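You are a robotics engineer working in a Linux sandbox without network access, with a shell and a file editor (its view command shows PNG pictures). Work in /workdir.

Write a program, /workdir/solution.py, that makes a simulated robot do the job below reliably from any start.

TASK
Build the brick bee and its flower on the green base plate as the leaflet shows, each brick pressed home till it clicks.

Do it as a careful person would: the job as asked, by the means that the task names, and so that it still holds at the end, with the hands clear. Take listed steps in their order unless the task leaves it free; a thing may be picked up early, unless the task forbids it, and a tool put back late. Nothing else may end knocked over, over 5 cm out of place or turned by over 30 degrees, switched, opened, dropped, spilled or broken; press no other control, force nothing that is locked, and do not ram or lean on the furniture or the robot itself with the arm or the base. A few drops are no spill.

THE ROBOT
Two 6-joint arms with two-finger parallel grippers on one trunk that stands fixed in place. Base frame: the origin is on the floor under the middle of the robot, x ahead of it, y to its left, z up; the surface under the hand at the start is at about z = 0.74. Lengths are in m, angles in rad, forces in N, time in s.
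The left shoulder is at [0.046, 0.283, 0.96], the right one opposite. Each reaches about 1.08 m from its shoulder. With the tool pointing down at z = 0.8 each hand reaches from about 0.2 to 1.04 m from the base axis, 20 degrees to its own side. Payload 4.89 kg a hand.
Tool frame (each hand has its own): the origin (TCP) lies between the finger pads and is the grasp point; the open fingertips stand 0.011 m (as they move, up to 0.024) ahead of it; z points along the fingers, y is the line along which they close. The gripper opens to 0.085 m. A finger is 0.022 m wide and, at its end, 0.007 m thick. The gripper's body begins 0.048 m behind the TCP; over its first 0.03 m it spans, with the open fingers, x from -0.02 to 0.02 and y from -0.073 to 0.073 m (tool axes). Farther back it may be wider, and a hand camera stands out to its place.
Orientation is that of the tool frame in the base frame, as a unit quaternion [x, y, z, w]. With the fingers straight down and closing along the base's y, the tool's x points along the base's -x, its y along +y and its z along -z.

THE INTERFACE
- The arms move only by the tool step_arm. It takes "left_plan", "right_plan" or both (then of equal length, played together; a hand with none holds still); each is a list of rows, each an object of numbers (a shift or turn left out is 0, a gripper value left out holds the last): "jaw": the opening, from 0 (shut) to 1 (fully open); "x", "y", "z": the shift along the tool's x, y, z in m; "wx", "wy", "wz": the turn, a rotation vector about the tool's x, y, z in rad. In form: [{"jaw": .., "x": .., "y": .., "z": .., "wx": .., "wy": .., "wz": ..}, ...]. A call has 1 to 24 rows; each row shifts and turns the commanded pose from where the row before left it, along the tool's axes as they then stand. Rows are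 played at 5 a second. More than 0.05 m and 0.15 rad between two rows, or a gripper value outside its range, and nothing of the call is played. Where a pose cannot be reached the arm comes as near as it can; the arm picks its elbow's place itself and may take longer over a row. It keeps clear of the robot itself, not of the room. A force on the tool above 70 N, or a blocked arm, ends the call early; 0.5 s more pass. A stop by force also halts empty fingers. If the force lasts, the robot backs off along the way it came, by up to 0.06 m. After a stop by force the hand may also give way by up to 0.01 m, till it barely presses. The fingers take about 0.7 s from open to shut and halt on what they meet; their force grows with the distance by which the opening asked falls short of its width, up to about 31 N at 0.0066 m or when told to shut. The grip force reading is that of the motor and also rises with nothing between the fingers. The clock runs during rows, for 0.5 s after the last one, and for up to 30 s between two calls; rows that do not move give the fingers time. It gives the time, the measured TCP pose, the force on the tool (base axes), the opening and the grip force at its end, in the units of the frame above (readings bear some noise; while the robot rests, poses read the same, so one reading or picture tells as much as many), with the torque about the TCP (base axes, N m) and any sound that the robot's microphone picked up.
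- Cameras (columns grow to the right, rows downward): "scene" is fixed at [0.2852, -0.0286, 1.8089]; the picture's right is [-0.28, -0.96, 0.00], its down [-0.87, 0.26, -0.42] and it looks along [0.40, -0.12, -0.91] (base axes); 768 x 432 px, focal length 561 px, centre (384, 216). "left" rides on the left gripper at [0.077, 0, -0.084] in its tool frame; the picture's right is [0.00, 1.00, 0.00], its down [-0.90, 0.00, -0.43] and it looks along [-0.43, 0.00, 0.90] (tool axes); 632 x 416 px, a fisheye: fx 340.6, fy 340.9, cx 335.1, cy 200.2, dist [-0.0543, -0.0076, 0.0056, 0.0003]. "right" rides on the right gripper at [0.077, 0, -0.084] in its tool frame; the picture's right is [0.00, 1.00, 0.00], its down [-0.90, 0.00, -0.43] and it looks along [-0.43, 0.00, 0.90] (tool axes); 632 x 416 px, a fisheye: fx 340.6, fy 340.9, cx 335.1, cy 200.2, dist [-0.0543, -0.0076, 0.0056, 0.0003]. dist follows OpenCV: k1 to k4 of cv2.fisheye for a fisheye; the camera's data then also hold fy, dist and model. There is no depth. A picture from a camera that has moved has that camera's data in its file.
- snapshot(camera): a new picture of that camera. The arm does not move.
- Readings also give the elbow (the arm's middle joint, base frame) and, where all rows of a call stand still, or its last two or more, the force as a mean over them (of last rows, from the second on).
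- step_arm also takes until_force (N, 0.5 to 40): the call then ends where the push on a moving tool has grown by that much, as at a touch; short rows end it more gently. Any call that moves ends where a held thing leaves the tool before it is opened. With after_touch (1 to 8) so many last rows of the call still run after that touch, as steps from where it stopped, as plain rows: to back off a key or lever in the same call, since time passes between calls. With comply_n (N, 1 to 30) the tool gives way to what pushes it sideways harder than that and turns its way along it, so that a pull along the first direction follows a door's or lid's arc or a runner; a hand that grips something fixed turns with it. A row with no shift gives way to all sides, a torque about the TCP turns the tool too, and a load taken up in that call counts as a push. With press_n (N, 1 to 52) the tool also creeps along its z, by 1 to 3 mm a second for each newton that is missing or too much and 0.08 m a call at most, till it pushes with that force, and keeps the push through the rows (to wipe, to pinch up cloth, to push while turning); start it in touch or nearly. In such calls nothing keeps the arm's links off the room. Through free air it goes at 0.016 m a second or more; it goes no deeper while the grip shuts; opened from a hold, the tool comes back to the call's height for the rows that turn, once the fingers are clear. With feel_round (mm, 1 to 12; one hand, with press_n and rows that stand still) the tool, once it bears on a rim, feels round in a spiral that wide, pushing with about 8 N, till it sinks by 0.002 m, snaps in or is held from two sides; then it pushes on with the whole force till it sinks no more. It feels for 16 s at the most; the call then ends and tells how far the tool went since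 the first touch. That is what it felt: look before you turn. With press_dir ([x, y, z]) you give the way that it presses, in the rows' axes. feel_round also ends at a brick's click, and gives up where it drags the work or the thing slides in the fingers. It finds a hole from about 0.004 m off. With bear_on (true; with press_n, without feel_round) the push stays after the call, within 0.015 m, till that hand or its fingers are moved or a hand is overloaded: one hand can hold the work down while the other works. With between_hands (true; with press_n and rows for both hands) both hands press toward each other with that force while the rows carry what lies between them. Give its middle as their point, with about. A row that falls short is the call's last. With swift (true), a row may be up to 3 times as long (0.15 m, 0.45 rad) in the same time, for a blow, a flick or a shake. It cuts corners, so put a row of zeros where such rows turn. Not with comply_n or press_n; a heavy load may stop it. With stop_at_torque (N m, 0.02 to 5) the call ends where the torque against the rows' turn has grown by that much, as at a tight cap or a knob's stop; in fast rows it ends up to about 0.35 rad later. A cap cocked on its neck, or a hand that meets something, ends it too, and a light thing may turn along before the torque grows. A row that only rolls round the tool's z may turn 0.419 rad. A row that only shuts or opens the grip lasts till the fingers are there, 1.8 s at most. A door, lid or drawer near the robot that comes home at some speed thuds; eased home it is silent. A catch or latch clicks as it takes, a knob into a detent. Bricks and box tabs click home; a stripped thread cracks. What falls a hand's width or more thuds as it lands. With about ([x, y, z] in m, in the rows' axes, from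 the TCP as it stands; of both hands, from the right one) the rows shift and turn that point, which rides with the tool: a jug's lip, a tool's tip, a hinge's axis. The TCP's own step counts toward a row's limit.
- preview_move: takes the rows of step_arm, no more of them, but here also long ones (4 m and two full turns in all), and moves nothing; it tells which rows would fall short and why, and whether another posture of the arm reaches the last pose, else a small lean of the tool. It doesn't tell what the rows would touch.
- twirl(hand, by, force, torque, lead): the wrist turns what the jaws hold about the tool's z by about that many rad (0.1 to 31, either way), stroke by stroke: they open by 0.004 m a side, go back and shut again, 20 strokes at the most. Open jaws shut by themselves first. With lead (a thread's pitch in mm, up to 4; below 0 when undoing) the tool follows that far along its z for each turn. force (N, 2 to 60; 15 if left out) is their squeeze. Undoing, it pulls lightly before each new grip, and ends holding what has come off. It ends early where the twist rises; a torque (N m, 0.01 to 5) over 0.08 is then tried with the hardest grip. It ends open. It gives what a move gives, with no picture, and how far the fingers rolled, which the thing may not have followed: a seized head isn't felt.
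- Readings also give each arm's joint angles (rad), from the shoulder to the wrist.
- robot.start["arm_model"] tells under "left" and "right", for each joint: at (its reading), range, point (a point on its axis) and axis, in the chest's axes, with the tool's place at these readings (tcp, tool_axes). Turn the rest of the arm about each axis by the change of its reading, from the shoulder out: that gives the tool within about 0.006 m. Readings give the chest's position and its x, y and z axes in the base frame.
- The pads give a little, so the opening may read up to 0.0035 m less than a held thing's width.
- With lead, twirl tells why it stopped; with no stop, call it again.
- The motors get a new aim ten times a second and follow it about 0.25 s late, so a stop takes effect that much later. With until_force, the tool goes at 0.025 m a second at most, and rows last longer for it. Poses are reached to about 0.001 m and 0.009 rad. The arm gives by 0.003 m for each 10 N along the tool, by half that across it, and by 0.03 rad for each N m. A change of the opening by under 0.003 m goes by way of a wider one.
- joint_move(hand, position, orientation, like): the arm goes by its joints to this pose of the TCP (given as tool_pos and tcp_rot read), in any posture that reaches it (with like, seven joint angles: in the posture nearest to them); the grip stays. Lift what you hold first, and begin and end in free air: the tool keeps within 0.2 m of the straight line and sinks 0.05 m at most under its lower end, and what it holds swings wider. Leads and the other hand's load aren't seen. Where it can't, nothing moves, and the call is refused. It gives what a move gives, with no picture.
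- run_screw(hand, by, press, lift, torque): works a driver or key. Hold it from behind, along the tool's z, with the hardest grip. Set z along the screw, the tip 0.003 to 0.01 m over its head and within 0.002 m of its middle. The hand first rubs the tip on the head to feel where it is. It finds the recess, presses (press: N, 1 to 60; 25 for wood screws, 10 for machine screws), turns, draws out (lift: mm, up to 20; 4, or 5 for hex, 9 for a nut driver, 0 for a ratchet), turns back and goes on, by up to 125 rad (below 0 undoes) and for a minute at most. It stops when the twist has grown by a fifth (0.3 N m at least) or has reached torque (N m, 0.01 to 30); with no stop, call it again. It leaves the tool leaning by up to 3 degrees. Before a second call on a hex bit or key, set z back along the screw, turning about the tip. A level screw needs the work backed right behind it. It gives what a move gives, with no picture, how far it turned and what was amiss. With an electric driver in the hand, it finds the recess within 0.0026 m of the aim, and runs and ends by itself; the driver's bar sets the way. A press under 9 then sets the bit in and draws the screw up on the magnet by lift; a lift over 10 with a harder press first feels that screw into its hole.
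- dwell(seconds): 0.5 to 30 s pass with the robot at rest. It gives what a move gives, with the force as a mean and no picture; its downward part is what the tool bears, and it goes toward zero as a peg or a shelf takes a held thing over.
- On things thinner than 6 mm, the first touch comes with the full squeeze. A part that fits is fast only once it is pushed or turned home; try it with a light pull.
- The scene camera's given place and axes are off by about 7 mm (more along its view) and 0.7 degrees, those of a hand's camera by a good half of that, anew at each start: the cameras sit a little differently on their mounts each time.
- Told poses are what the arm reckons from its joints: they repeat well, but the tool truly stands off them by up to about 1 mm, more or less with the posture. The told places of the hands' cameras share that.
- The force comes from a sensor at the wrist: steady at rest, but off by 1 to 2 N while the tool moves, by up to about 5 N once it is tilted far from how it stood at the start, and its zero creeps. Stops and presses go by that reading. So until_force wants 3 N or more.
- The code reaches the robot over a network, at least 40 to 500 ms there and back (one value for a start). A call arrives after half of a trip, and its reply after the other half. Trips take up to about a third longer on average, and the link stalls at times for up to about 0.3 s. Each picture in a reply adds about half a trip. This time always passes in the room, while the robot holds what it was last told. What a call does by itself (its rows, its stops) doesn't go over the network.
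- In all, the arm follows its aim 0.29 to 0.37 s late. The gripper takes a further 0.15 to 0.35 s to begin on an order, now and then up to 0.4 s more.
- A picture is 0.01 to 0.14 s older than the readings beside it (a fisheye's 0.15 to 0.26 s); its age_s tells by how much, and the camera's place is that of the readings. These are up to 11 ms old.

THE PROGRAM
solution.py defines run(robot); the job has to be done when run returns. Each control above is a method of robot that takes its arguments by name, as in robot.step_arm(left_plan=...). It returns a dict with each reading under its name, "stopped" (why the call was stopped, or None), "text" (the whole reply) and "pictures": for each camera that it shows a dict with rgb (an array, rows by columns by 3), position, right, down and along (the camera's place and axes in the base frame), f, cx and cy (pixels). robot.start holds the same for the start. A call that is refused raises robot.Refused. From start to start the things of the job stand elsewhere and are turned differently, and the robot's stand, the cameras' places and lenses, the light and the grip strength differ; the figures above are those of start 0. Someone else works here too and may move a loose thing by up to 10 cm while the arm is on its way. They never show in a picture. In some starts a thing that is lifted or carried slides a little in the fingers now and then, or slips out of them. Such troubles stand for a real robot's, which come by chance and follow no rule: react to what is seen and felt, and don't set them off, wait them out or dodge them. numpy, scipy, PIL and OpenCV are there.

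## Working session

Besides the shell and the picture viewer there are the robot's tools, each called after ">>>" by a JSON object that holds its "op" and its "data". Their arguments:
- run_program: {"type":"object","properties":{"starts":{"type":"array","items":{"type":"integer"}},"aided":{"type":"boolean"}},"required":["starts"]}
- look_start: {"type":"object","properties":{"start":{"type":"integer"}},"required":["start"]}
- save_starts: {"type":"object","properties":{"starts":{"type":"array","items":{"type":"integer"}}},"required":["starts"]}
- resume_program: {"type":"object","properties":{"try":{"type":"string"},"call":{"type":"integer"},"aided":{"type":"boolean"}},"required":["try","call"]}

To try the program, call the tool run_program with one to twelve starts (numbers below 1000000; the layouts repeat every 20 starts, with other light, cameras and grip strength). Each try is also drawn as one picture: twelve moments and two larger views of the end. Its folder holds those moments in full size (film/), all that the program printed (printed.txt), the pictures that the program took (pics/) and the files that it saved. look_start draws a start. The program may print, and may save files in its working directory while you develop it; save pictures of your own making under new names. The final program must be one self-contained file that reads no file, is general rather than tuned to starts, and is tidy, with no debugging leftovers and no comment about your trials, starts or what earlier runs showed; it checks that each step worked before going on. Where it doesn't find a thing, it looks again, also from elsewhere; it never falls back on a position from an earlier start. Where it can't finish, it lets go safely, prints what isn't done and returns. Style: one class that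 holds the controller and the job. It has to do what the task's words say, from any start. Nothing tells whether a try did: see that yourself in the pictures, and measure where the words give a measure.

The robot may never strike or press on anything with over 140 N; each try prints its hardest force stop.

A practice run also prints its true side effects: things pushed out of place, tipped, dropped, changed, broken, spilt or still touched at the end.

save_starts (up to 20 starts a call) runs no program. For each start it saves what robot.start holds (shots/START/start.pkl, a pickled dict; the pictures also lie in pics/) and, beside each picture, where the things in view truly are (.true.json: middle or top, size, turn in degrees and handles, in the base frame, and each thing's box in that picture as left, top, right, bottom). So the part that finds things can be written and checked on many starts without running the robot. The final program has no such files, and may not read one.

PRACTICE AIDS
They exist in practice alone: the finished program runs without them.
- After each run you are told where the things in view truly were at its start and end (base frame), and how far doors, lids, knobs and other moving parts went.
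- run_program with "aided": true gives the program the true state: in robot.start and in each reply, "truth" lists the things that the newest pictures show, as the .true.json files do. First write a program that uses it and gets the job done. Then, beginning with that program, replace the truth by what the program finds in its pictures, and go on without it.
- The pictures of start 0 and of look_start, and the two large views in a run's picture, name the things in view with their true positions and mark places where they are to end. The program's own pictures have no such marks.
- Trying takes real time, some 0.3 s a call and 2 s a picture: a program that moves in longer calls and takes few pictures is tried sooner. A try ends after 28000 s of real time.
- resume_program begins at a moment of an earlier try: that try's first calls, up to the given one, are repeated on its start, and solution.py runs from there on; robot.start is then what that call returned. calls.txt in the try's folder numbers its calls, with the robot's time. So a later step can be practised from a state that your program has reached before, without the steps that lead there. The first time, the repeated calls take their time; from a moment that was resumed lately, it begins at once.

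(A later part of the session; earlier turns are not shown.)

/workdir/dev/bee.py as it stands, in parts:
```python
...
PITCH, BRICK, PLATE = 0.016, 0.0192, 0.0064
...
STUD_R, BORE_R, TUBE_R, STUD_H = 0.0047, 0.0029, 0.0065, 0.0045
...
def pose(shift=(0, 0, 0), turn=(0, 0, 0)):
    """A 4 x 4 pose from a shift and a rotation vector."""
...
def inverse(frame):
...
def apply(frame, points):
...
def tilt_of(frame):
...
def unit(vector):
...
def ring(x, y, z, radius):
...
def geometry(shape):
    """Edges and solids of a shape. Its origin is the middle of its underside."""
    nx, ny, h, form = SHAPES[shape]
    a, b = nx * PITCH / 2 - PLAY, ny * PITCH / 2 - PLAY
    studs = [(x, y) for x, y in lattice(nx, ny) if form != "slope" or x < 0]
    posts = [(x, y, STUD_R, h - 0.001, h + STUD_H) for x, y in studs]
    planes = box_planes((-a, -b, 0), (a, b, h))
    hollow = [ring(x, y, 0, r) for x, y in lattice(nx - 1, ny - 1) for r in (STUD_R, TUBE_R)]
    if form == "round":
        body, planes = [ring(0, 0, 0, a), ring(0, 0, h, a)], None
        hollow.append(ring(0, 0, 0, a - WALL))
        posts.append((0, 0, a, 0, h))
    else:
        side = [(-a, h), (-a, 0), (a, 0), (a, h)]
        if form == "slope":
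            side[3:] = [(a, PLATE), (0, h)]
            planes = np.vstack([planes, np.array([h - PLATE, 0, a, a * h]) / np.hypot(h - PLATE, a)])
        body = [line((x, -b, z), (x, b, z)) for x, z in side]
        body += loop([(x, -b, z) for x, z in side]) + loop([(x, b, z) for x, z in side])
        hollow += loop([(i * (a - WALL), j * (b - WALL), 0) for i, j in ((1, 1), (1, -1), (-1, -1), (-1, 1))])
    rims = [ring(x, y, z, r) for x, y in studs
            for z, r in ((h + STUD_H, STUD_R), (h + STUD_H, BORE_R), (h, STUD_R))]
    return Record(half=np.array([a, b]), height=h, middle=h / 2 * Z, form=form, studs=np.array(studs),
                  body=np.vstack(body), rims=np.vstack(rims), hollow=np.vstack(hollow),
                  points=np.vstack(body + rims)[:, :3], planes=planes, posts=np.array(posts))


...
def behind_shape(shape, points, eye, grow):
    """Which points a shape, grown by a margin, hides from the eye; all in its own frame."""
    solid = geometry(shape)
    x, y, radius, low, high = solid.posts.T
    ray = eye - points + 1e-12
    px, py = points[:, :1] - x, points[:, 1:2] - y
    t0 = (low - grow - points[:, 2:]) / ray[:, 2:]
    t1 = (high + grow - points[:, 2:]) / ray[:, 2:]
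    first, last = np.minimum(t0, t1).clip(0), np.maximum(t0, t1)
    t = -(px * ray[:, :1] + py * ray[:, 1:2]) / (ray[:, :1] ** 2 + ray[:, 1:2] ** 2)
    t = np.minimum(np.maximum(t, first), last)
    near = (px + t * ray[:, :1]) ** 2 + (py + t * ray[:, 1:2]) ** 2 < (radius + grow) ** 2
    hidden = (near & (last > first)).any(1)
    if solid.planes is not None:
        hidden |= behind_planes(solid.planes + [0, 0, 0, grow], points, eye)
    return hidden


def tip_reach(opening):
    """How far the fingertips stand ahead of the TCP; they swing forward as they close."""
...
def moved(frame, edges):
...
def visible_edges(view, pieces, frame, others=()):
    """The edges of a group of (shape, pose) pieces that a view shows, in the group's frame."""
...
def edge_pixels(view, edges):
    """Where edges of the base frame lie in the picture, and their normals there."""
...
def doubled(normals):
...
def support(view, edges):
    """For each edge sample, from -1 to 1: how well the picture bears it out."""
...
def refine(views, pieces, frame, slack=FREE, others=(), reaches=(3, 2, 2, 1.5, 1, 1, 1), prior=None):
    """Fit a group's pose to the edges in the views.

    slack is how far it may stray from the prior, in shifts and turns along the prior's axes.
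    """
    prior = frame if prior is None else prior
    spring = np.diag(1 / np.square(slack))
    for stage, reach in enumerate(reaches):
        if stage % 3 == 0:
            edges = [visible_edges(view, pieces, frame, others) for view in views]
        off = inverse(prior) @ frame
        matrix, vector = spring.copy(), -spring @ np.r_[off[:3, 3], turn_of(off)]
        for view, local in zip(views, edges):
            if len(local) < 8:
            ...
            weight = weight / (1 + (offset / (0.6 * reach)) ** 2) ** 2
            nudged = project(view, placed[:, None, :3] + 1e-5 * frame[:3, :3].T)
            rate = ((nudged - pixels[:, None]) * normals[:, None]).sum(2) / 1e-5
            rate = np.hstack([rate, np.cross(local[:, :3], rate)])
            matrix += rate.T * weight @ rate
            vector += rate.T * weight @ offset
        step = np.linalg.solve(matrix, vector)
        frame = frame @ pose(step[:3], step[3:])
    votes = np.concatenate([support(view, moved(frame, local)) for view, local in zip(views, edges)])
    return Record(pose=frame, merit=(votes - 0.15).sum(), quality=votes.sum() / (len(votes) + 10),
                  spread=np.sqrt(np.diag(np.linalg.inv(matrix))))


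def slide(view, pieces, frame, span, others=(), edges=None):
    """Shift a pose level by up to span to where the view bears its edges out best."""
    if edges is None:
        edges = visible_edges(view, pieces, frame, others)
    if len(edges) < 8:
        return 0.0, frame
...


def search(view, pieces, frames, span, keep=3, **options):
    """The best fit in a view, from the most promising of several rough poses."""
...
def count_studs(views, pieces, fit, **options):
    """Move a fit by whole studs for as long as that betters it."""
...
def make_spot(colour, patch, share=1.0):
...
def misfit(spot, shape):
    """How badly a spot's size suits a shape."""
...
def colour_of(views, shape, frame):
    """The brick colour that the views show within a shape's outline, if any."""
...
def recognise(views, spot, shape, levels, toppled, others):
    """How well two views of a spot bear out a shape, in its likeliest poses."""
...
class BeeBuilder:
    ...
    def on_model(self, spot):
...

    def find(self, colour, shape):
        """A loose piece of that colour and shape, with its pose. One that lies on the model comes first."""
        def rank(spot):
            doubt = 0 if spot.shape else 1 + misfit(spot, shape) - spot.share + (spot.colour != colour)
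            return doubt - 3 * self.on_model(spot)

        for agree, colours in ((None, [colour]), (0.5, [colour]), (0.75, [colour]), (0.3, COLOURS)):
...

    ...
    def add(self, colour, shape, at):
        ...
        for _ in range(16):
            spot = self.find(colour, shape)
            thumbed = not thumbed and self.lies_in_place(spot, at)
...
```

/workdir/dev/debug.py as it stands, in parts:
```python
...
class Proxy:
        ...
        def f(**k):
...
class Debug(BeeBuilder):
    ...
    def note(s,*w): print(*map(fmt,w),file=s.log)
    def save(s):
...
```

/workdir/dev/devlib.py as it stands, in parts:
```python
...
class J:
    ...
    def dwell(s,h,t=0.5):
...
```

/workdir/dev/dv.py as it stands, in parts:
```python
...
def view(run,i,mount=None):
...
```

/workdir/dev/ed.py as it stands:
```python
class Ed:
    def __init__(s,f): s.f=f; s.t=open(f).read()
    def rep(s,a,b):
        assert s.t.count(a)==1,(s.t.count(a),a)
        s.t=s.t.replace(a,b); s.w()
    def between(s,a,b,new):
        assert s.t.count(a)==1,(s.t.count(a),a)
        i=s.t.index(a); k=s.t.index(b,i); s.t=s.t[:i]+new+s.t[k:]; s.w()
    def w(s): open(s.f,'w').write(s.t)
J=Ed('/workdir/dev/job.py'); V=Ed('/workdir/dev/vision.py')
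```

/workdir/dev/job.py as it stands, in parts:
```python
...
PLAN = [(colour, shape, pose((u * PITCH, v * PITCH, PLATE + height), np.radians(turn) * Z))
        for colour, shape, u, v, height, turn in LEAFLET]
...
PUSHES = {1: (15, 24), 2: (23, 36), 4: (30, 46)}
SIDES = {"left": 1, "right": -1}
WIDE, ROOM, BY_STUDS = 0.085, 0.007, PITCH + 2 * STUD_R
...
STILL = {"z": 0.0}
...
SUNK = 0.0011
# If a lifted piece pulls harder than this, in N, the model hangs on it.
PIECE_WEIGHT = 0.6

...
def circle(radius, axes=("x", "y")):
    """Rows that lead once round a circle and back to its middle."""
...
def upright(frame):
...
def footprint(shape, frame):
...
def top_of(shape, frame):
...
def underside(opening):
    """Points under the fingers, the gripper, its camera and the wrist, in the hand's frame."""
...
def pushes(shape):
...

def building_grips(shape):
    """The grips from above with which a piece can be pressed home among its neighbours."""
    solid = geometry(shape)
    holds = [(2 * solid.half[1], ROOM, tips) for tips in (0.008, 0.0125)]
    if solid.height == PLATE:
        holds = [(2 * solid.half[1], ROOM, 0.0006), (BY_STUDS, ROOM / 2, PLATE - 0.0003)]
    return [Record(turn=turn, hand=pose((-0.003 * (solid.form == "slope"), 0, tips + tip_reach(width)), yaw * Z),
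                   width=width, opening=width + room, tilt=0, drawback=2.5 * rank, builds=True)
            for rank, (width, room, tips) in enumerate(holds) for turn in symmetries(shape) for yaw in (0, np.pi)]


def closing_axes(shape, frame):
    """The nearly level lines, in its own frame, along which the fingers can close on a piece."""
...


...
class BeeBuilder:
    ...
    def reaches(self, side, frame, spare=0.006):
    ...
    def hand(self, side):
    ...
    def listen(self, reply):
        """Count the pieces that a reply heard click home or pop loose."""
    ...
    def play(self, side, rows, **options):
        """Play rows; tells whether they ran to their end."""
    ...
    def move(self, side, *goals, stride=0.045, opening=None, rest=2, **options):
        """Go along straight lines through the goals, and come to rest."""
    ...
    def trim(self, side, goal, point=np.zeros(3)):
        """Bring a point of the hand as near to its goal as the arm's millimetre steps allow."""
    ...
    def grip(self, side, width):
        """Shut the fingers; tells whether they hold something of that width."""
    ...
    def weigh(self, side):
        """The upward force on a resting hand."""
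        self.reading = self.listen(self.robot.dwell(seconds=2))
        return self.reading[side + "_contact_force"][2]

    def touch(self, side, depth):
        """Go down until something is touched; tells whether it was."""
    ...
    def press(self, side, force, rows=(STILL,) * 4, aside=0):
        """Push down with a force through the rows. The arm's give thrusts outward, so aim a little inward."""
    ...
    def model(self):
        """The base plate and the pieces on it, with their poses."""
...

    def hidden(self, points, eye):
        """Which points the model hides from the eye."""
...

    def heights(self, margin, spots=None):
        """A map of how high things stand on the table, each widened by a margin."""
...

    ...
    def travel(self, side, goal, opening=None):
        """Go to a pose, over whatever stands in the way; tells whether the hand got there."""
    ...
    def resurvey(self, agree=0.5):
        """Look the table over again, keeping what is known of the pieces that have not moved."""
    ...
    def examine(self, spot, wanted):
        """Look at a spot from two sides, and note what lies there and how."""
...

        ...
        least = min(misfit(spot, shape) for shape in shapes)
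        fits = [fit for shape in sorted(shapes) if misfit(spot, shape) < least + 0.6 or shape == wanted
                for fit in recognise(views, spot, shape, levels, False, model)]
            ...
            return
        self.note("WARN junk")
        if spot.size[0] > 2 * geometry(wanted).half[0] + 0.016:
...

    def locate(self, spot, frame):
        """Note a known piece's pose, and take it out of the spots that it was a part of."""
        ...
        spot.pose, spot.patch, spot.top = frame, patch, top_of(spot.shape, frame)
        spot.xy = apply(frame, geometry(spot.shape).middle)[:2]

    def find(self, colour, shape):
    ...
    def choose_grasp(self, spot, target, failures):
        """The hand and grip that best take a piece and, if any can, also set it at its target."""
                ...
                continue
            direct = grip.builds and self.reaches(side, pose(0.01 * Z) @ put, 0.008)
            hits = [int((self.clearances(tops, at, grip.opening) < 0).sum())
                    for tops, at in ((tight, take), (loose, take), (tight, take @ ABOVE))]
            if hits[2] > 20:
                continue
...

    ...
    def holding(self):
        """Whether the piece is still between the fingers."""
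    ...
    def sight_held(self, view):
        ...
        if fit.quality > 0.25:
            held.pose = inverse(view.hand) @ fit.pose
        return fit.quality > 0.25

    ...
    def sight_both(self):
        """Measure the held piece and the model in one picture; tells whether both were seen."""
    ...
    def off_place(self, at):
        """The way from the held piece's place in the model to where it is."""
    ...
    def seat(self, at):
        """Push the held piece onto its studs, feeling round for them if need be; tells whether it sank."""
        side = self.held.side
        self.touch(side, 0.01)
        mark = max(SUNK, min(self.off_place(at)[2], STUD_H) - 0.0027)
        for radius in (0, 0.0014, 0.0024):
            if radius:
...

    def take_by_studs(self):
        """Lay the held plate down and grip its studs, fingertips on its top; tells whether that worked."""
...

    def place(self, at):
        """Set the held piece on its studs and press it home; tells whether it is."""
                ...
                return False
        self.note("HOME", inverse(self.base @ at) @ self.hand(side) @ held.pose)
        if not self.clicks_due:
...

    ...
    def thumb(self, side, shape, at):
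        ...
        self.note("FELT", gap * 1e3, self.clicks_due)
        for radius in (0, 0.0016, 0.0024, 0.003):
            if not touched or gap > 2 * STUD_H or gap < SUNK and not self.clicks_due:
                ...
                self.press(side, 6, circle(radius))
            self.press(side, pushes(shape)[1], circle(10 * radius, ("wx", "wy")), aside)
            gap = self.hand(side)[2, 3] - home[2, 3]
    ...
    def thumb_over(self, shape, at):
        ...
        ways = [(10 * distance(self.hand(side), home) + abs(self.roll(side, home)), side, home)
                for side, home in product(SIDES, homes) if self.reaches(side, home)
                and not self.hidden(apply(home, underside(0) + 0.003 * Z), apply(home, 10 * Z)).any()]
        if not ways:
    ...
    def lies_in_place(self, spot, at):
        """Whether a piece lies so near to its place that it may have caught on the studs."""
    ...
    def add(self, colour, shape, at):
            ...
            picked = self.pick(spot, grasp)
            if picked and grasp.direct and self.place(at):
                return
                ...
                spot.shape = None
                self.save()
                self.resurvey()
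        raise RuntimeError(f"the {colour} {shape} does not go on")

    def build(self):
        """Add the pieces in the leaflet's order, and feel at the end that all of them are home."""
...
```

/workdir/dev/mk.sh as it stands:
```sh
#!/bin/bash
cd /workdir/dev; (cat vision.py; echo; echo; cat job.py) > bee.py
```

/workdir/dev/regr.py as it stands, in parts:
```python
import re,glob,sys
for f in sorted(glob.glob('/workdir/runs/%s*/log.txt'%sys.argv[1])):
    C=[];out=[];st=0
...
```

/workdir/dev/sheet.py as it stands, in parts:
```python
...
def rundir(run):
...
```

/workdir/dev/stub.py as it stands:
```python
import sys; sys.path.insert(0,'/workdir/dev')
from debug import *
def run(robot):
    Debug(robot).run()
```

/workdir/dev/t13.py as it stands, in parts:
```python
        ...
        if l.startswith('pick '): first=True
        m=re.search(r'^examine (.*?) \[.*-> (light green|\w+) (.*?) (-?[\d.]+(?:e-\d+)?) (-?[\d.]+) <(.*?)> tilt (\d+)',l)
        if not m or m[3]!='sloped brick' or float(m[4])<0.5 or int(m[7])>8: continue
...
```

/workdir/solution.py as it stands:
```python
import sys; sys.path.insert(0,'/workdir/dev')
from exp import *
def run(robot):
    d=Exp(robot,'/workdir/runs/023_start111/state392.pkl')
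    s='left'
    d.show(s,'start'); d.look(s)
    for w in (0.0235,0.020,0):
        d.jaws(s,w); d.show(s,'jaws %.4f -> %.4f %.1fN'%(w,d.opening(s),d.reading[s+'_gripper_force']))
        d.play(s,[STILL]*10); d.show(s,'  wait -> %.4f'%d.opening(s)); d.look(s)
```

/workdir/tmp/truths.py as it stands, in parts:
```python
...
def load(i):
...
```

```bash
cd /workdir/dev; cat > t15.py <<'E'
from dv import *
import re,collections
res=collections.defaultdict(list)
for run in [(23,s) for s in (100,105,106,109,111,113)]+[(21,62),(18,56)]:
    sn=[]
    for l in open(rundir(run)+'/log.txt'):
        if ' snap ' in l: sn.append(int(l.split()[-1]))
        m=re.search(r'^examine (.*?) \[.*-> (light green|\w+) (.*?) (-?[\d.]+(?:e-\d+)?) (-?[\d.]+) <(.*?)> tilt (\d+)',l)
        if not m or float(m[4])<0.36: continue
        a=np.array(m[6].replace('|','').split(),float)
        fr=pose(a[:3]/1e3,np.radians([a[3],a[4],0]))@pose(turn=np.radians(a[5])*Z)
        E=[];S=[]
        for i in sn[-2:]:
            v=view(run,i); d=v.d; e=visible_edges(v,[(m[3],I)],fr,[(s,d['base']@at) for s,at in d['built']]); E.append(e); S.append(support(v,moved(fr,e)))
        E=np.vstack(E); S=np.concatenate(S)
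        w=E[:,3:5]**2
        q=(S@w/(w.sum(0)+5)).min()
        if int(m[7])>40 or q<0.33: print(run[1],m[2],m[3],m[4],a[:3],m[7],'weak %.2f'%q, w.sum(0))
        else: res[m[3]].append(q/float(m[4]))
for k,v in res.items(): print(k,len(v),np.percentile(v,[0,10,50]))
E
python3 t15.py
```

```text
100 None 2x2 plate 0.7126 [ 599.7  -465.06  767.85] 64 weak 0.64 [141.71 145.29]
100 black 2x2 plate 0.586 [606.48  -8.16 753.99] 114 weak 0.62 [137.56 145.44]
100 black 2x2 plate 0.576 [600.54  14.9  768.2 ] 115 weak 0.60 [162.27 144.73]
100 black 2x2 plate 0.6202 [600.82  -3.56 766.88] 115 weak 0.62 [145.41 147.59]
100 black 2x2 plate 0.5641 [601.31  34.9  765.56] 115 weak 0.60 [160.41 144.59]
100 black 2x2 plate 0.4402 [591.95  10.14 760.06] 66 weak 0.43 [189.89 158.11]
100 green 2x2 plate 0.4477 [847.81 -72.7  735.87] 65 weak 0.44 [146.41 142.59]
100 green 2x2 plate 0.4585 [ 834.73 -125.01  740.62] 65 weak 0.43 [161.41 162.59]
100 black 1x1 round brick 0.3827 [806.85 -25.21 754.27] 75 weak 0.46 [52.28 55.72]
106 green 2x2 plate 0.546 [697.27 102.1  734.98] 73 weak 0.48 [123. 124.]
109 black 2x4 brick 0.3767 [895.74 151.85 762.97] 83 weak 0.13 [326.21 239.79]
109 black 2x2 plate 0.3809 [697.21  22.47 746.4 ] 14 weak 0.28 [227.91 218.09]
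109 white 2x6 plate 0.865 [ 648.15 -212.09  758.53] 178 weak 0.86 [600. 312.]
111 white 2x6 plate 0.4639 [777.1   -3.77 743.08] 83 weak 0.35 [658.71 308.29]
111 white 2x6 plate 0.6784 [ 513.37 -314.72  743.39] 64 weak 0.53 [487.73 253.27]
111 white 2x6 plate 0.5216 [ 504.73 -281.87  760.27] 64 weak 0.52 [484.88 269.12]
111 white 2x6 plate 0.4283 [777.16  -5.12 746.13] 82 weak 0.10 [468.03 206.97]
111 white 2x6 plate 0.6743 [ 499.89 -318.29  771.06] 64 weak 0.66 [674.52 339.48]
111 white 2x6 plate 0.4474 [779.13  -9.28 759.25] 83 weak 0.35 [630.34 315.66]
111 white 2x6 plate 0.6818 [ 500.64 -318.66  769.33] 64 weak 0.67 [671.87 338.13]
111 white 2x6 plate 0.4502 [776.27  -5.96 759.29] 83 weak 0.33 [645.95 305.05]
111 white 2x6 plate 0.63 [ 501.24 -299.36  768.15] 64 weak 0.60 [707.46 389.54]
111 white 2x6 plate 0.4342 [776.45  -6.86 760.24] 83 weak 0.33 [641.1 304.9]
111 white 2x6 plate 0.6635 [ 517.09 -320.48  735.66] 64 weak 0.50 [527.05 280.95]
111 white 2x6 plate 0.6833 [ 517.61 -333.84  735.2 ] 64 weak 0.51 [479.59 265.41]
111 white 2x6 plate 0.4496 [778.19  -7.73 742.71] 82 weak 0.08 [465.83 204.17]
111 white 2x6 plate 0.6857 [ 518.38 -332.91  733.19] 64 weak 0.51 [481.88 255.12]
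111 white 2x6 plate 0.4323 [777.63  -9.04 761.46] 82 weak 0.34 [630.98 313.02]
111 white 2x6 plate 0.6208 [ 501.87 -300.36  766.91] 64 weak 0.51 [528.32 273.68]
111 white 2x6 plate 0.3988 [775.5   -9.89 766.19] 84 weak 0.29 [620.03 308.97]
111 white 2x6 plate 0.6739 [ 518.   -320.05  734.34] 64 weak 0.51 [526.76 279.24]
111 white 2x6 plate 0.6734 [ 514.15 -318.94  741.68] 64 weak 0.51 [485.53 260.47]
111 white 2x6 plate 0.633 [ 509.16 -299.68  752.02] 64 weak 0.51 [534.59 272.41]
111 white 2x6 plate 0.4379 [776.78  -3.59 743.42] 82 weak 0.32 [651.13 301.87]
111 white 2x6 plate 0.7168 [ 524.89 -350.6   719.98] 64 weak 0.58 [517.67 262.33]
111 white 2x6 plate 0.6887 [ 519.95 -333.12  730.21] 64 weak 0.53 [486.88 263.12]
111 white 2x6 plate 0.6293 [ 500.44 -301.94  769.82] 64 weak 0.52 [522.46 252.54]
111 white 2x6 plate 0.4602 [776.88  -6.62 759.78] 83 weak 0.35 [636.44 307.56]
111 white 2x6 plate 0.4362 [ 504.84 -288.53  760.12] 64 weak 0.51 [486.23 268.77]
111 None 2x6 plate 0.4722 [ 473.26 -123.87  763.67] 75 weak 0.41 [708.46 375.54]
111 None 2x6 plate 0.6344 [882.22 201.85 734.1 ] 75 weak 0.51 [472.6 221.4]
111 white 2x6 plate 0.5918 [527.   147.12 711.82] 65 weak 0.31 [315.5 152.5]
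113 yellow 2x2 brick 0.555 [781.02  48.65 797.73] 104 weak 0.42 [100.21 121.79]
62 green 2x6 plate 0.3686 [625.88 -45.16 743.27] 4 weak 0.21 [368.09 217.91]
56 black 2x4 brick 0.6263 [450.42 136.6  777.08] 76 weak 0.60 [325.47 185.53]
56 yellow 2x2 plate 0.7917 [541.96 125.17 759.46] 180 weak 0.77 [184. 184.]
56 yellow 2x2 plate 0.7913 [539.22  57.96 759.15] 180 weak 0.79 [184. 168.]
56 yellow 2x2 plate 0.7925 [539.2   29.64 759.14] 180 weak 0.78 [184. 168.]
56 yellow 2x2 plate 0.7823 [538.37  15.62 759.73] 180 weak 0.77 [168. 184.]
56 yellow 2x2 plate 0.766 [539.59  14.66 759.66] 180 weak 0.75 [168. 184.]
56 yellow 2x2 plate 0.7722 [538.6   16.04 759.37] 180 weak 0.76 [168. 184.]
56 yellow 2x2 plate 0.7624 [538.45  15.56 759.63] 180 weak 0.76 [168. 184.]
2x4 brick 18 [0.89 0.92 0.97]
round brick 17 [0.94 0.95 0.97]
2x8 plate 8 [0.93 0.94 0.97]
2x2 brick 66 [0.89 0.95 0.98]
2x2 plate 23 [0.91 0.95 0.99]
sloped brick 16 [0.88 0.89 0.93]
2x6 plate 21 [0.93 0.95 0.98]
1x1 round brick 16 [0.9  0.95 0.96]
```

```bash
cd /workdir/dev; python3 - <<'E'
s=open('t15.py').read()
s=s.replace("E.append(e); S.append(support(v,moved(fr,e)))","vt=support(v,moved(fr,e)); S.append(vt.sum()); E.append(np.linalg.norm(vt@doubled(edge_pixels(v,moved(fr,e))[1])) if len(e) else 0)")
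s=s[:s.index("        E=np.vstack(E)")]+'''        q=sum(E)/sum(S); t=int(m[7])
        res[(m[3],'up' if t<40 else 'down' if t>150 else 'side')].append(q)
for k,v in sorted(res.items()): print(k,len(v),np.percentile(v,[0,10,50,90,100]))
'''
open('t15.py','w').write(s)
E
python3 t15.py
```

```text
('1x1 round brick', 'side') 1 [0.93 0.93 0.93 0.93 0.93]
('1x1 round brick', 'up') 16 [0.1  0.11 0.16 0.21 0.22]
('2x2 brick', 'side') 1 [0.59 0.59 0.59 0.59 0.59]
('2x2 brick', 'up') 66 [0.01 0.03 0.05 0.11 0.16]
('2x2 plate', 'down') 7 [0.05 0.07 0.09 0.1  0.1 ]
('2x2 plate', 'side') 9 [0.86 0.96 1.   1.04 1.04]
('2x2 plate', 'up') 24 [0.05 0.07 0.11 0.13 0.33]
('2x4 brick', 'side') 2 [0.92 0.94 1.02 1.09 1.11]
('2x4 brick', 'up') 18 [0.06 0.08 0.12 0.19 0.19]
('2x6 plate', 'down') 1 [0.31 0.31 0.31 0.31 0.31]
('2x6 plate', 'side') 29 [0.96 0.97 1.02 1.04 1.06]
('2x6 plate', 'up') 22 [0.15 0.16 0.2  0.26 0.56]
('2x8 plate', 'up') 8 [0.18 0.19 0.21 0.27 0.28]
('round brick', 'up') 17 [0.02 0.02 0.04 0.07 0.08]
('sloped brick', 'up') 16 [0.07 0.07 0.09 0.12 0.12]
```

```bash
cd /workdir/dev; cp job.py job_v4.py; cat > e9.py <<'E'
from ed import *
# vision
V.rep("        body, planes = [ring(0, 0, 0, a), ring(0, 0, h, a)], None","        body = [ring(0, 0, 0, a), ring(0, 0, h, a)]")
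V.rep("    if solid.planes is not None:",'    if solid.form != "round":')
V.between("    votes = np.concatenate([support(view, moved(frame, local))","def slide(",'''    votes, one_way = np.zeros(0), 0
    for view, local in zip(views, edges):
        more = support(view, moved(frame, local))
        one_way += np.linalg.norm(more @ doubled(edge_pixels(view, moved(frame, local))[1]))
        votes = np.r_[votes, more]
    return Record(pose=frame, merit=(votes - 0.15).sum(), quality=votes.sum() / (len(votes) + 10),
                  mere_line=one_way > 0.75 * votes.sum())


''')
V.rep("    slack is how far it may stray from the prior, in shifts and turns along the prior's axes.\n","    slack is how far it may stray from the prior, in shifts and turns along the prior's axes.\n    A fit is a mere line if all the edges that bear it out run the same way.\n")
# weighing
J.rep("PIECE_WEIGHT = 0.6","PIECE_WEIGHT = 0.7")
J.rep('''        self.reading = self.listen(self.robot.dwell(seconds=2))
        return self.reading[side + "_contact_force"][2]''','''        self.play(side, [STILL] * 10)
        return self.reading.get(side + "_mean force", self.reading[side + "_contact_force"])[2]''')
# ghosts
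J.rep('''    def hidden(self, points, eye):''','''    def overlaps(self, shape, frame):
        """Whether the core of a piece at a pose would lie within the model."""
        core = apply(frame, (geometry(shape).body[:, :3] + geometry(shape).middle) / 2)
        solids = [(geometry(other).planes, apply(inverse(at), core)) for other, at in self.model()]
        return any((points @ planes[:, :3].T < planes[:, 3]).all(1).any() for planes, points in solids)

    def hidden(self, points, eye):''')
J.between("        fits = [fit for shape in sorted(shapes)",'        self.note("WARN junk")','''        likely = [shape for shape in sorted(shapes) if misfit(spot, shape) < least + 0.6 or shape == wanted]
        best = Record(merit=0, quality=0)
        for shape, toppled in [(shape, False) for shape in likely] + [(wanted, True)]:
            if toppled and best.quality > 0.55:
                break
            for fit in recognise(views, spot, shape, levels, toppled, model):
                if fit.merit > best.merit and not fit.mere_line and not self.overlaps(shape, fit.pose):
                    best = fit
        if best.merit:
            fit = count_studs(views, [(best.shape, np.eye(4))], best, others=model)
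            kind = colour_of(views, best.shape, fit.pose), best.shape
            self.note("examine", spot.colour, spot.size * 1e3, "->", *kind, fit.quality, fit.merit, fit.pose, "tilt %.0f" % np.degrees(tilt_of(fit.pose)))
            sure = fit.quality > (0.36 if upright(fit.pose) else 0.48)
            if sure and kind in kinds and not self.overlaps(best.shape, fit.pose):
                spot.colour, spot.shape = kind
                self.locate(spot, fit.pose)
                return
''')
J.rep('''        spot.xy = apply(frame, geometry(spot.shape).middle)[:2]
''','''        spot.xy, spot.yaw = apply(frame, geometry(spot.shape).middle)[:2], np.arctan2(frame[1, 0], frame[0, 0])
''')
J.rep('''            held.pose = inverse(view.hand) @ fit.pose
        return fit.quality > 0.25''','''            held.pose = inverse(view.hand) @ fit.pose
        return fit.quality > 0.12''')
# plates: no regrip
J.rep('''            direct = grip.builds and self.reaches(side, pose(0.01 * Z) @ put, 0.008)
''','''            direct = grip.builds and self.reaches(side, pose(0.01 * Z) @ put, 0.008)
            if direct and not grip.presses:
                direct = not self.in_the_way(pose(0.008 * Z) @ put, grip.width)
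''')
J.rep('''    def heights(self, margin''','''    def in_the_way(self, frame, opening):
        """Whether the model keeps a hand from coming down to a pose."""
        return self.hidden(apply(frame, underside(opening)), apply(frame, 10 * Z)).any()

    def heights(self, margin''')
J.rep('''                for side, home in product(SIDES, homes) if self.reaches(side, home)
                and not self.hidden(apply(home, underside(0) + 0.003 * Z), apply(home, 10 * Z)).any()]''','''                for side, home in product(SIDES, homes)
                if self.reaches(side, home) and not self.in_the_way(pose(0.003 * Z) @ home, 0)]''')
J.between("def building_grips(","def closing_axes(",'''def building_grips(shape):
    """The grips from above that set a piece on its studs. Only those with high fingertips can press it home."""
    solid = geometry(shape)
    holds = [(2 * solid.half[1], ROOM, tips) for tips in (0.008, 0.0125)]
    if solid.height == PLATE:
        holds = [(2 * solid.half[1], ROOM, 0.0006), (BY_STUDS, ROOM / 2, PLATE - 0.0003)]
    return [Record(turn=turn, hand=pose((-0.003 * (solid.form == "slope"), 0, tips + tip_reach(width)), yaw * Z),
                   width=width, opening=width + room, tilt=0, drawback=2.5 * rank, builds=True, presses=tips > STUD_H)
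            for rank, (width, room, tips) in enumerate(holds) for turn in symmetries(shape) for yaw in (0, np.pi)]


''')
J.between("    def take_by_studs(self):","        self.note(\"HOME\"",'''    def place(self, at, presses):
        """Set the held piece on its studs and press it home; tells whether it is."""
        side, held = self.held.side, self.held
        beside = [other for shape, other in self.built if top_of(shape, other) > at[2, 3] + PLATE]
        nearest = min((at[:3, 3] - other[:3, 3] for other in beside), key=np.linalg.norm, default=0 * Z)
        aside = 0.002 * unit(nearest * (X + Y))

        def goal(height, shift=0):
            return self.base @ pose(shift + (STUD_H + height) * Z) @ at @ inverse(held.pose)

        self.travel(side, goal(0.025, aside))
        if not self.sight_both():
            return False
        self.move(side, goal(0.021, aside), goal(0.003, aside), stride=0.005, until_force=6)
        if not self.holding() or self.off_place(at)[2] > 2 * STUD_H or not self.sight_both():
            return False
        for again in (True, True, False):
            self.trim(side, goal(0.002), held.pose[:3, 3])
            self.note("OFF", inverse(self.base @ at) @ self.hand(side) @ held.pose)
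            self.touch(side, 0.01)
            if not presses or self.seat(at) or not again:
                break
            self.note("WARN not sunk")
            self.move(side, goal(0.003))
            if not self.sight_both() and not self.held:
                return False
''')
J.rep('''        side = self.held.side
        self.touch(side, 0.01)
        mark =''','''        side = self.held.side
        mark =''')
J.rep("self.place(at):","self.place(at, grasp.presses):")
J.rep("self.press(side, pushes(shape)[1], circle(10 * radius","force = pushes(shape)[int(gap < SUNK or radius > 0.002)]\n            self.press(side, force, circle(10 * radius")
J.rep('''                self.save()
                self.resurvey()
''','''                self.save()
                self.resurvey()
                if picked and grasp.direct:
                    self.spots.append(make_spot(colour, footprint(shape, self.base @ at)))
''')
E
python3 e9.py && ./mk.sh && python3 -c "import bee"; python3 seats.py 023 | grep -E '^(--|18|19|20)' | cut -c1-200
```

```text
-- 023_start100
18 (-0.2 -0.5) t3.2 23:-0.7* |
19 (0.2 0.0) t2.2 16:2.1 w5:2.1 16:2.1 w5:2.1 16:2.1
19 (-0.1 -0.2) t2.1 14:2.0 w5:2.0 14:2.0 w2:0.6 14:-2.3* |
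20 (0.3 0.0) t3.4 15:3.2 w4:0.9 15:-1.3* |
-- 023_start102
18 (-0.0 0.3) t2.0 24:-1.1* |
19 (-0.5 -0.5) t3.9 14:3.6 w3:3.7 14:3.6 w2:-0.3 15:-0.9* |
20 (0.3 -0.5) t3.6 15:3.3 w2:0.3 15:-0.8* |
-- 023_start103
18 (0.5 0.0) t2.1 23:-1.2* |
19 (0.3 -0.3) t3.8 14:2.9 w5:3.1 14:2.9 w3:-0.8* 14:-1.1 |
20 (0.1 -0.4) t2.9 14:2.6 w4:2.6 14:2.6 w4:2.4*pop 14:2.4
20 (0.1 -0.2) t2.4 15:2.3 w4:2.3 13:2.3 w0:-1.6* 14:-1.9 |*
-- 023_start104
18 (0.1 -0.3) t2.8 22:2.6 w5:2.5 22:-1.8* |
19 (-0.3 0.0) t4.2 16:3.8 w5:2.5 16:-0.2* |
20 (-0.1 -0.6) t2.6 15:2.3 w5:2.3 16:2.2 w6:2.3 17:2.2
20 (0.5 0.6) t2.1 17:2.0 w8:2.1 16:2.0 w3:-0.2 17:-2.3* |
-- 023_start105
18 (-0.7 -0.1) t3.4 23:-0.8 |* -0.2>-1.6
19 (-0.5 0.0) t3.0 18:-0.3* |
20 (0.2 -0.4) t2.7 12:-0.6* |
-- 023_start106
18 (0.5 0.2) t2.5 22:-0.6* |
19 (-0.5 0.0) t4.1 17:3.7 w4:1.0 16:-0.7**pop |*
20 (-0.3 -0.2) t1.4 17:-0.4* |
-- 023_start109
18 (0.2 0.5) t2.3 24:-1.2* |
19 (-0.4 0.2) t3.5 15:3.0 w4:0.8 15:-1.2* |
20 (-0.6 -0.1) t3.2 16:2.8 w5:0.1 15:-1.0**pop |*
-- 023_start111
-- 023_start112
18 (0.1 0.1) t3.9 22:3.7 w4:2.6 24:-0.4* |
19 (-0.2 -0.5) t3.7 15:3.5 w3:1.1 13:-0.8* |
20 (0.0 -0.2) t2.8 14:-1.1* |
-- 023_start113
18 (0.3 -0.2) t5.3 23:0.2 | 3.1>2.1 3.1>2.2* 3.1>-2.1
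19 (0.0 0.5) t3.6 16:3.5 w4:0.4 16:-0.5* |
20 (-0.4 0.4) t3.7 15:3.3 w5:3.2 16:2.9 w4:-0.1 16:-1.0* |
```

```bash
cd /workdir/dev; python3 - <<'E'
from ed import *
J.rep("for radius in (0, 0.0014, 0.0024):","for radius in WIGGLES:")
J.rep("for radius in (0, 0.0016, 0.0024, 0.003):","for radius in WIGGLES:")
J.rep('SIDES = {"left"','# The radii of the circles in which a piece that does not sink feels round for its studs.\nWIGGLES = (0, 0.0016, 0.0024, 0.003)\nSIDES = {"left"')
E
./mk.sh; cat off.py; cat > t16.py <<'E'
import pickle,sys,time
from dv import view
from debug import *
def test(run,state,snaps,colour,shape,step,spot=None):
    d=Debug.__new__(Debug); d.__dict__.update(pickle.load(open('/workdir/runs/%03d_start%d/state%d.pkl'%(*run,state),'rb'))); d.log=sys.stdout
    d.built=d.built[:1]+[(sh,next(p[2] for p in PLAN if np.allclose(p[2],at))) for sh,at in d.built[1:]]
    vs=[view(run,i) for i in snaps]; d.base=vs[0].d['base']; it=iter(vs)
    d.look_at=lambda *a: next(it); d.side_for=lambda p: vs[0].side
    sp=spot or make_spot(colour,footprint(shape,d.base@PLAN[step-1][2])); d.spots.append(sp)
    t=time.time(); d.examine(sp,shape); print(' %.1fs'%(time.time()-t), sp.shape, sp.shape and d.lies_in_place(sp,PLAN[step-1][2]))
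    return d,sp
d,sp=test((23,111),392,(126,127),'white','2x6 plate',14)
for k in (13,14):
    g=d.choose_grasp(sp,d.base@PLAN[k][2],[]); print(g.direct,g.width,g.hits)
sp.pose=pose((0.6,0.2,d.level))
d.spots=[sp]
for k in (13,14,15,16):
    sp.shape=PLAN[k][1]; d.built=d.built[:1]+[p[1:] for p in PLAN[:k]]
    g=d.choose_grasp(sp,d.base@PLAN[k][2],[]); print(k+1,g.direct,g.width,g.presses)
import glob
st=sorted(int(f.split('state')[1][:-4]) for f in glob.glob('/workdir/runs/023_start113/state*'))
s8=[s for s in st if len(pickle.load(open('/workdir/runs/023_start113/state%d.pkl'%s,'rb'))['built'])==8][0]
test((23,113),s8,(122,123),'yellow','2x2 brick',6)
test((23,113),s8,(139,140),'yellow','2x2 brick',6)
test((23,113),s8,(139,140),'black','2x2 brick',7)
test((23,113),s8,(139,140),'yellow','2x2 brick',8)
test((23,113),s8,(190,191),'yellow','2x2 plate',6)
test((23,113),s8,(190,191),'yellow','sloped brick',10)
test((23,113),s8,(190,191),'black','2x2 plate',7)
E
python3 t16.py
```

```text
from dv import *
from debug import *
class Off(BeeBuilder):
    def __init__(s,run,n): s.__dict__.update(pickle.load(open(rundir(run)+f'/state{n}.pkl','rb')))
    def note(s,*w): print(*map(fmt,w))
    def save(s): pass
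def hm(b,m=0.002):
    t=b.heights(m); im=cv2.applyColorMap((np.sqrt((t-TABLE).clip(0)/0.28)*255).astype(np.uint8),cv2.COLORMAP_TURBO)[:,:,::-1]
    return im[::-1,::-1].copy()
examine white [101.01 37.30] -> white 2x6 plate 0.7826 726.4 <760.75 -62.89 822.92 | -5.6 -4.3 38.5> tilt 7
 1.0s 2x6 plate True
True 0.0254 [0, 0, 0]
True 0.0254 [0, 0, 0]
14 True 0.0317 False
15 True 0.0254 True
16 True 0.0317 False
17 True 0.0317 False
examine yellow [36.00 36.00] -> yellow 2x2 brick 0.2215 38.1 <761.67 47.24 809.54 | 1.5 14.9 -0.5> tilt 15
WARN junk
 7.5s None None
examine yellow [36.00 36.00] -> yellow 2x2 brick 0.1898 21.2 <768.14 65.37 808.37 | 13.3 -1.2 89.1> tilt 13
WARN junk
 7.2s None None
examine black [36.00 36.00] -> yellow 2x2 brick 0.3148 80.95 <755.59 61.93 815.02 | 12.7 83.0 132.5> tilt 84
WARN junk
 7.5s None None
examine yellow [38.00 36.00] -> None 2x2 brick 0.5824 154.1 <760.24 117.29 805.39 | 5.8 75.9 178.6> tilt 76
WARN junk
 6.6s None None
WARN junk
 6.8s None None
examine yellow [36.00 36.00] -> yellow sloped brick 0.5368 112.1 <771.68 35.71 796.06 | -86.3 6.4 -107.6> tilt 87
WARN junk
 11.7s None None
examine black [36.00 36.00] -> yellow sloped brick 0.244 39.29 <771.88 73.26 805.47 | -0.0 -13.0 87.8> tilt 13
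WARN junk
 6.1s None None
```

```bash
cd /workdir/dev; python3 - <<'E'
from ed import *
J.rep("    def find(self, colour, shape):","    def find(self, colour, shape, failures):")
J.rep("            return doubt - 3 * self.on_model(spot)\n","            doubt += sum(np.linalg.norm(at[:2, 3] - spot.xy) < 0.03 for at in failures)\n            return doubt - 3 * self.on_model(spot)\n")
J.rep("self.find(colour, shape)","self.find(colour, shape, failures)")
E
./mk.sh; python3 -m pyflakes bee.py 2>&1 | head; cp stub.py ../solution.py
```

```text
python3.13: No module named pyflakes
```

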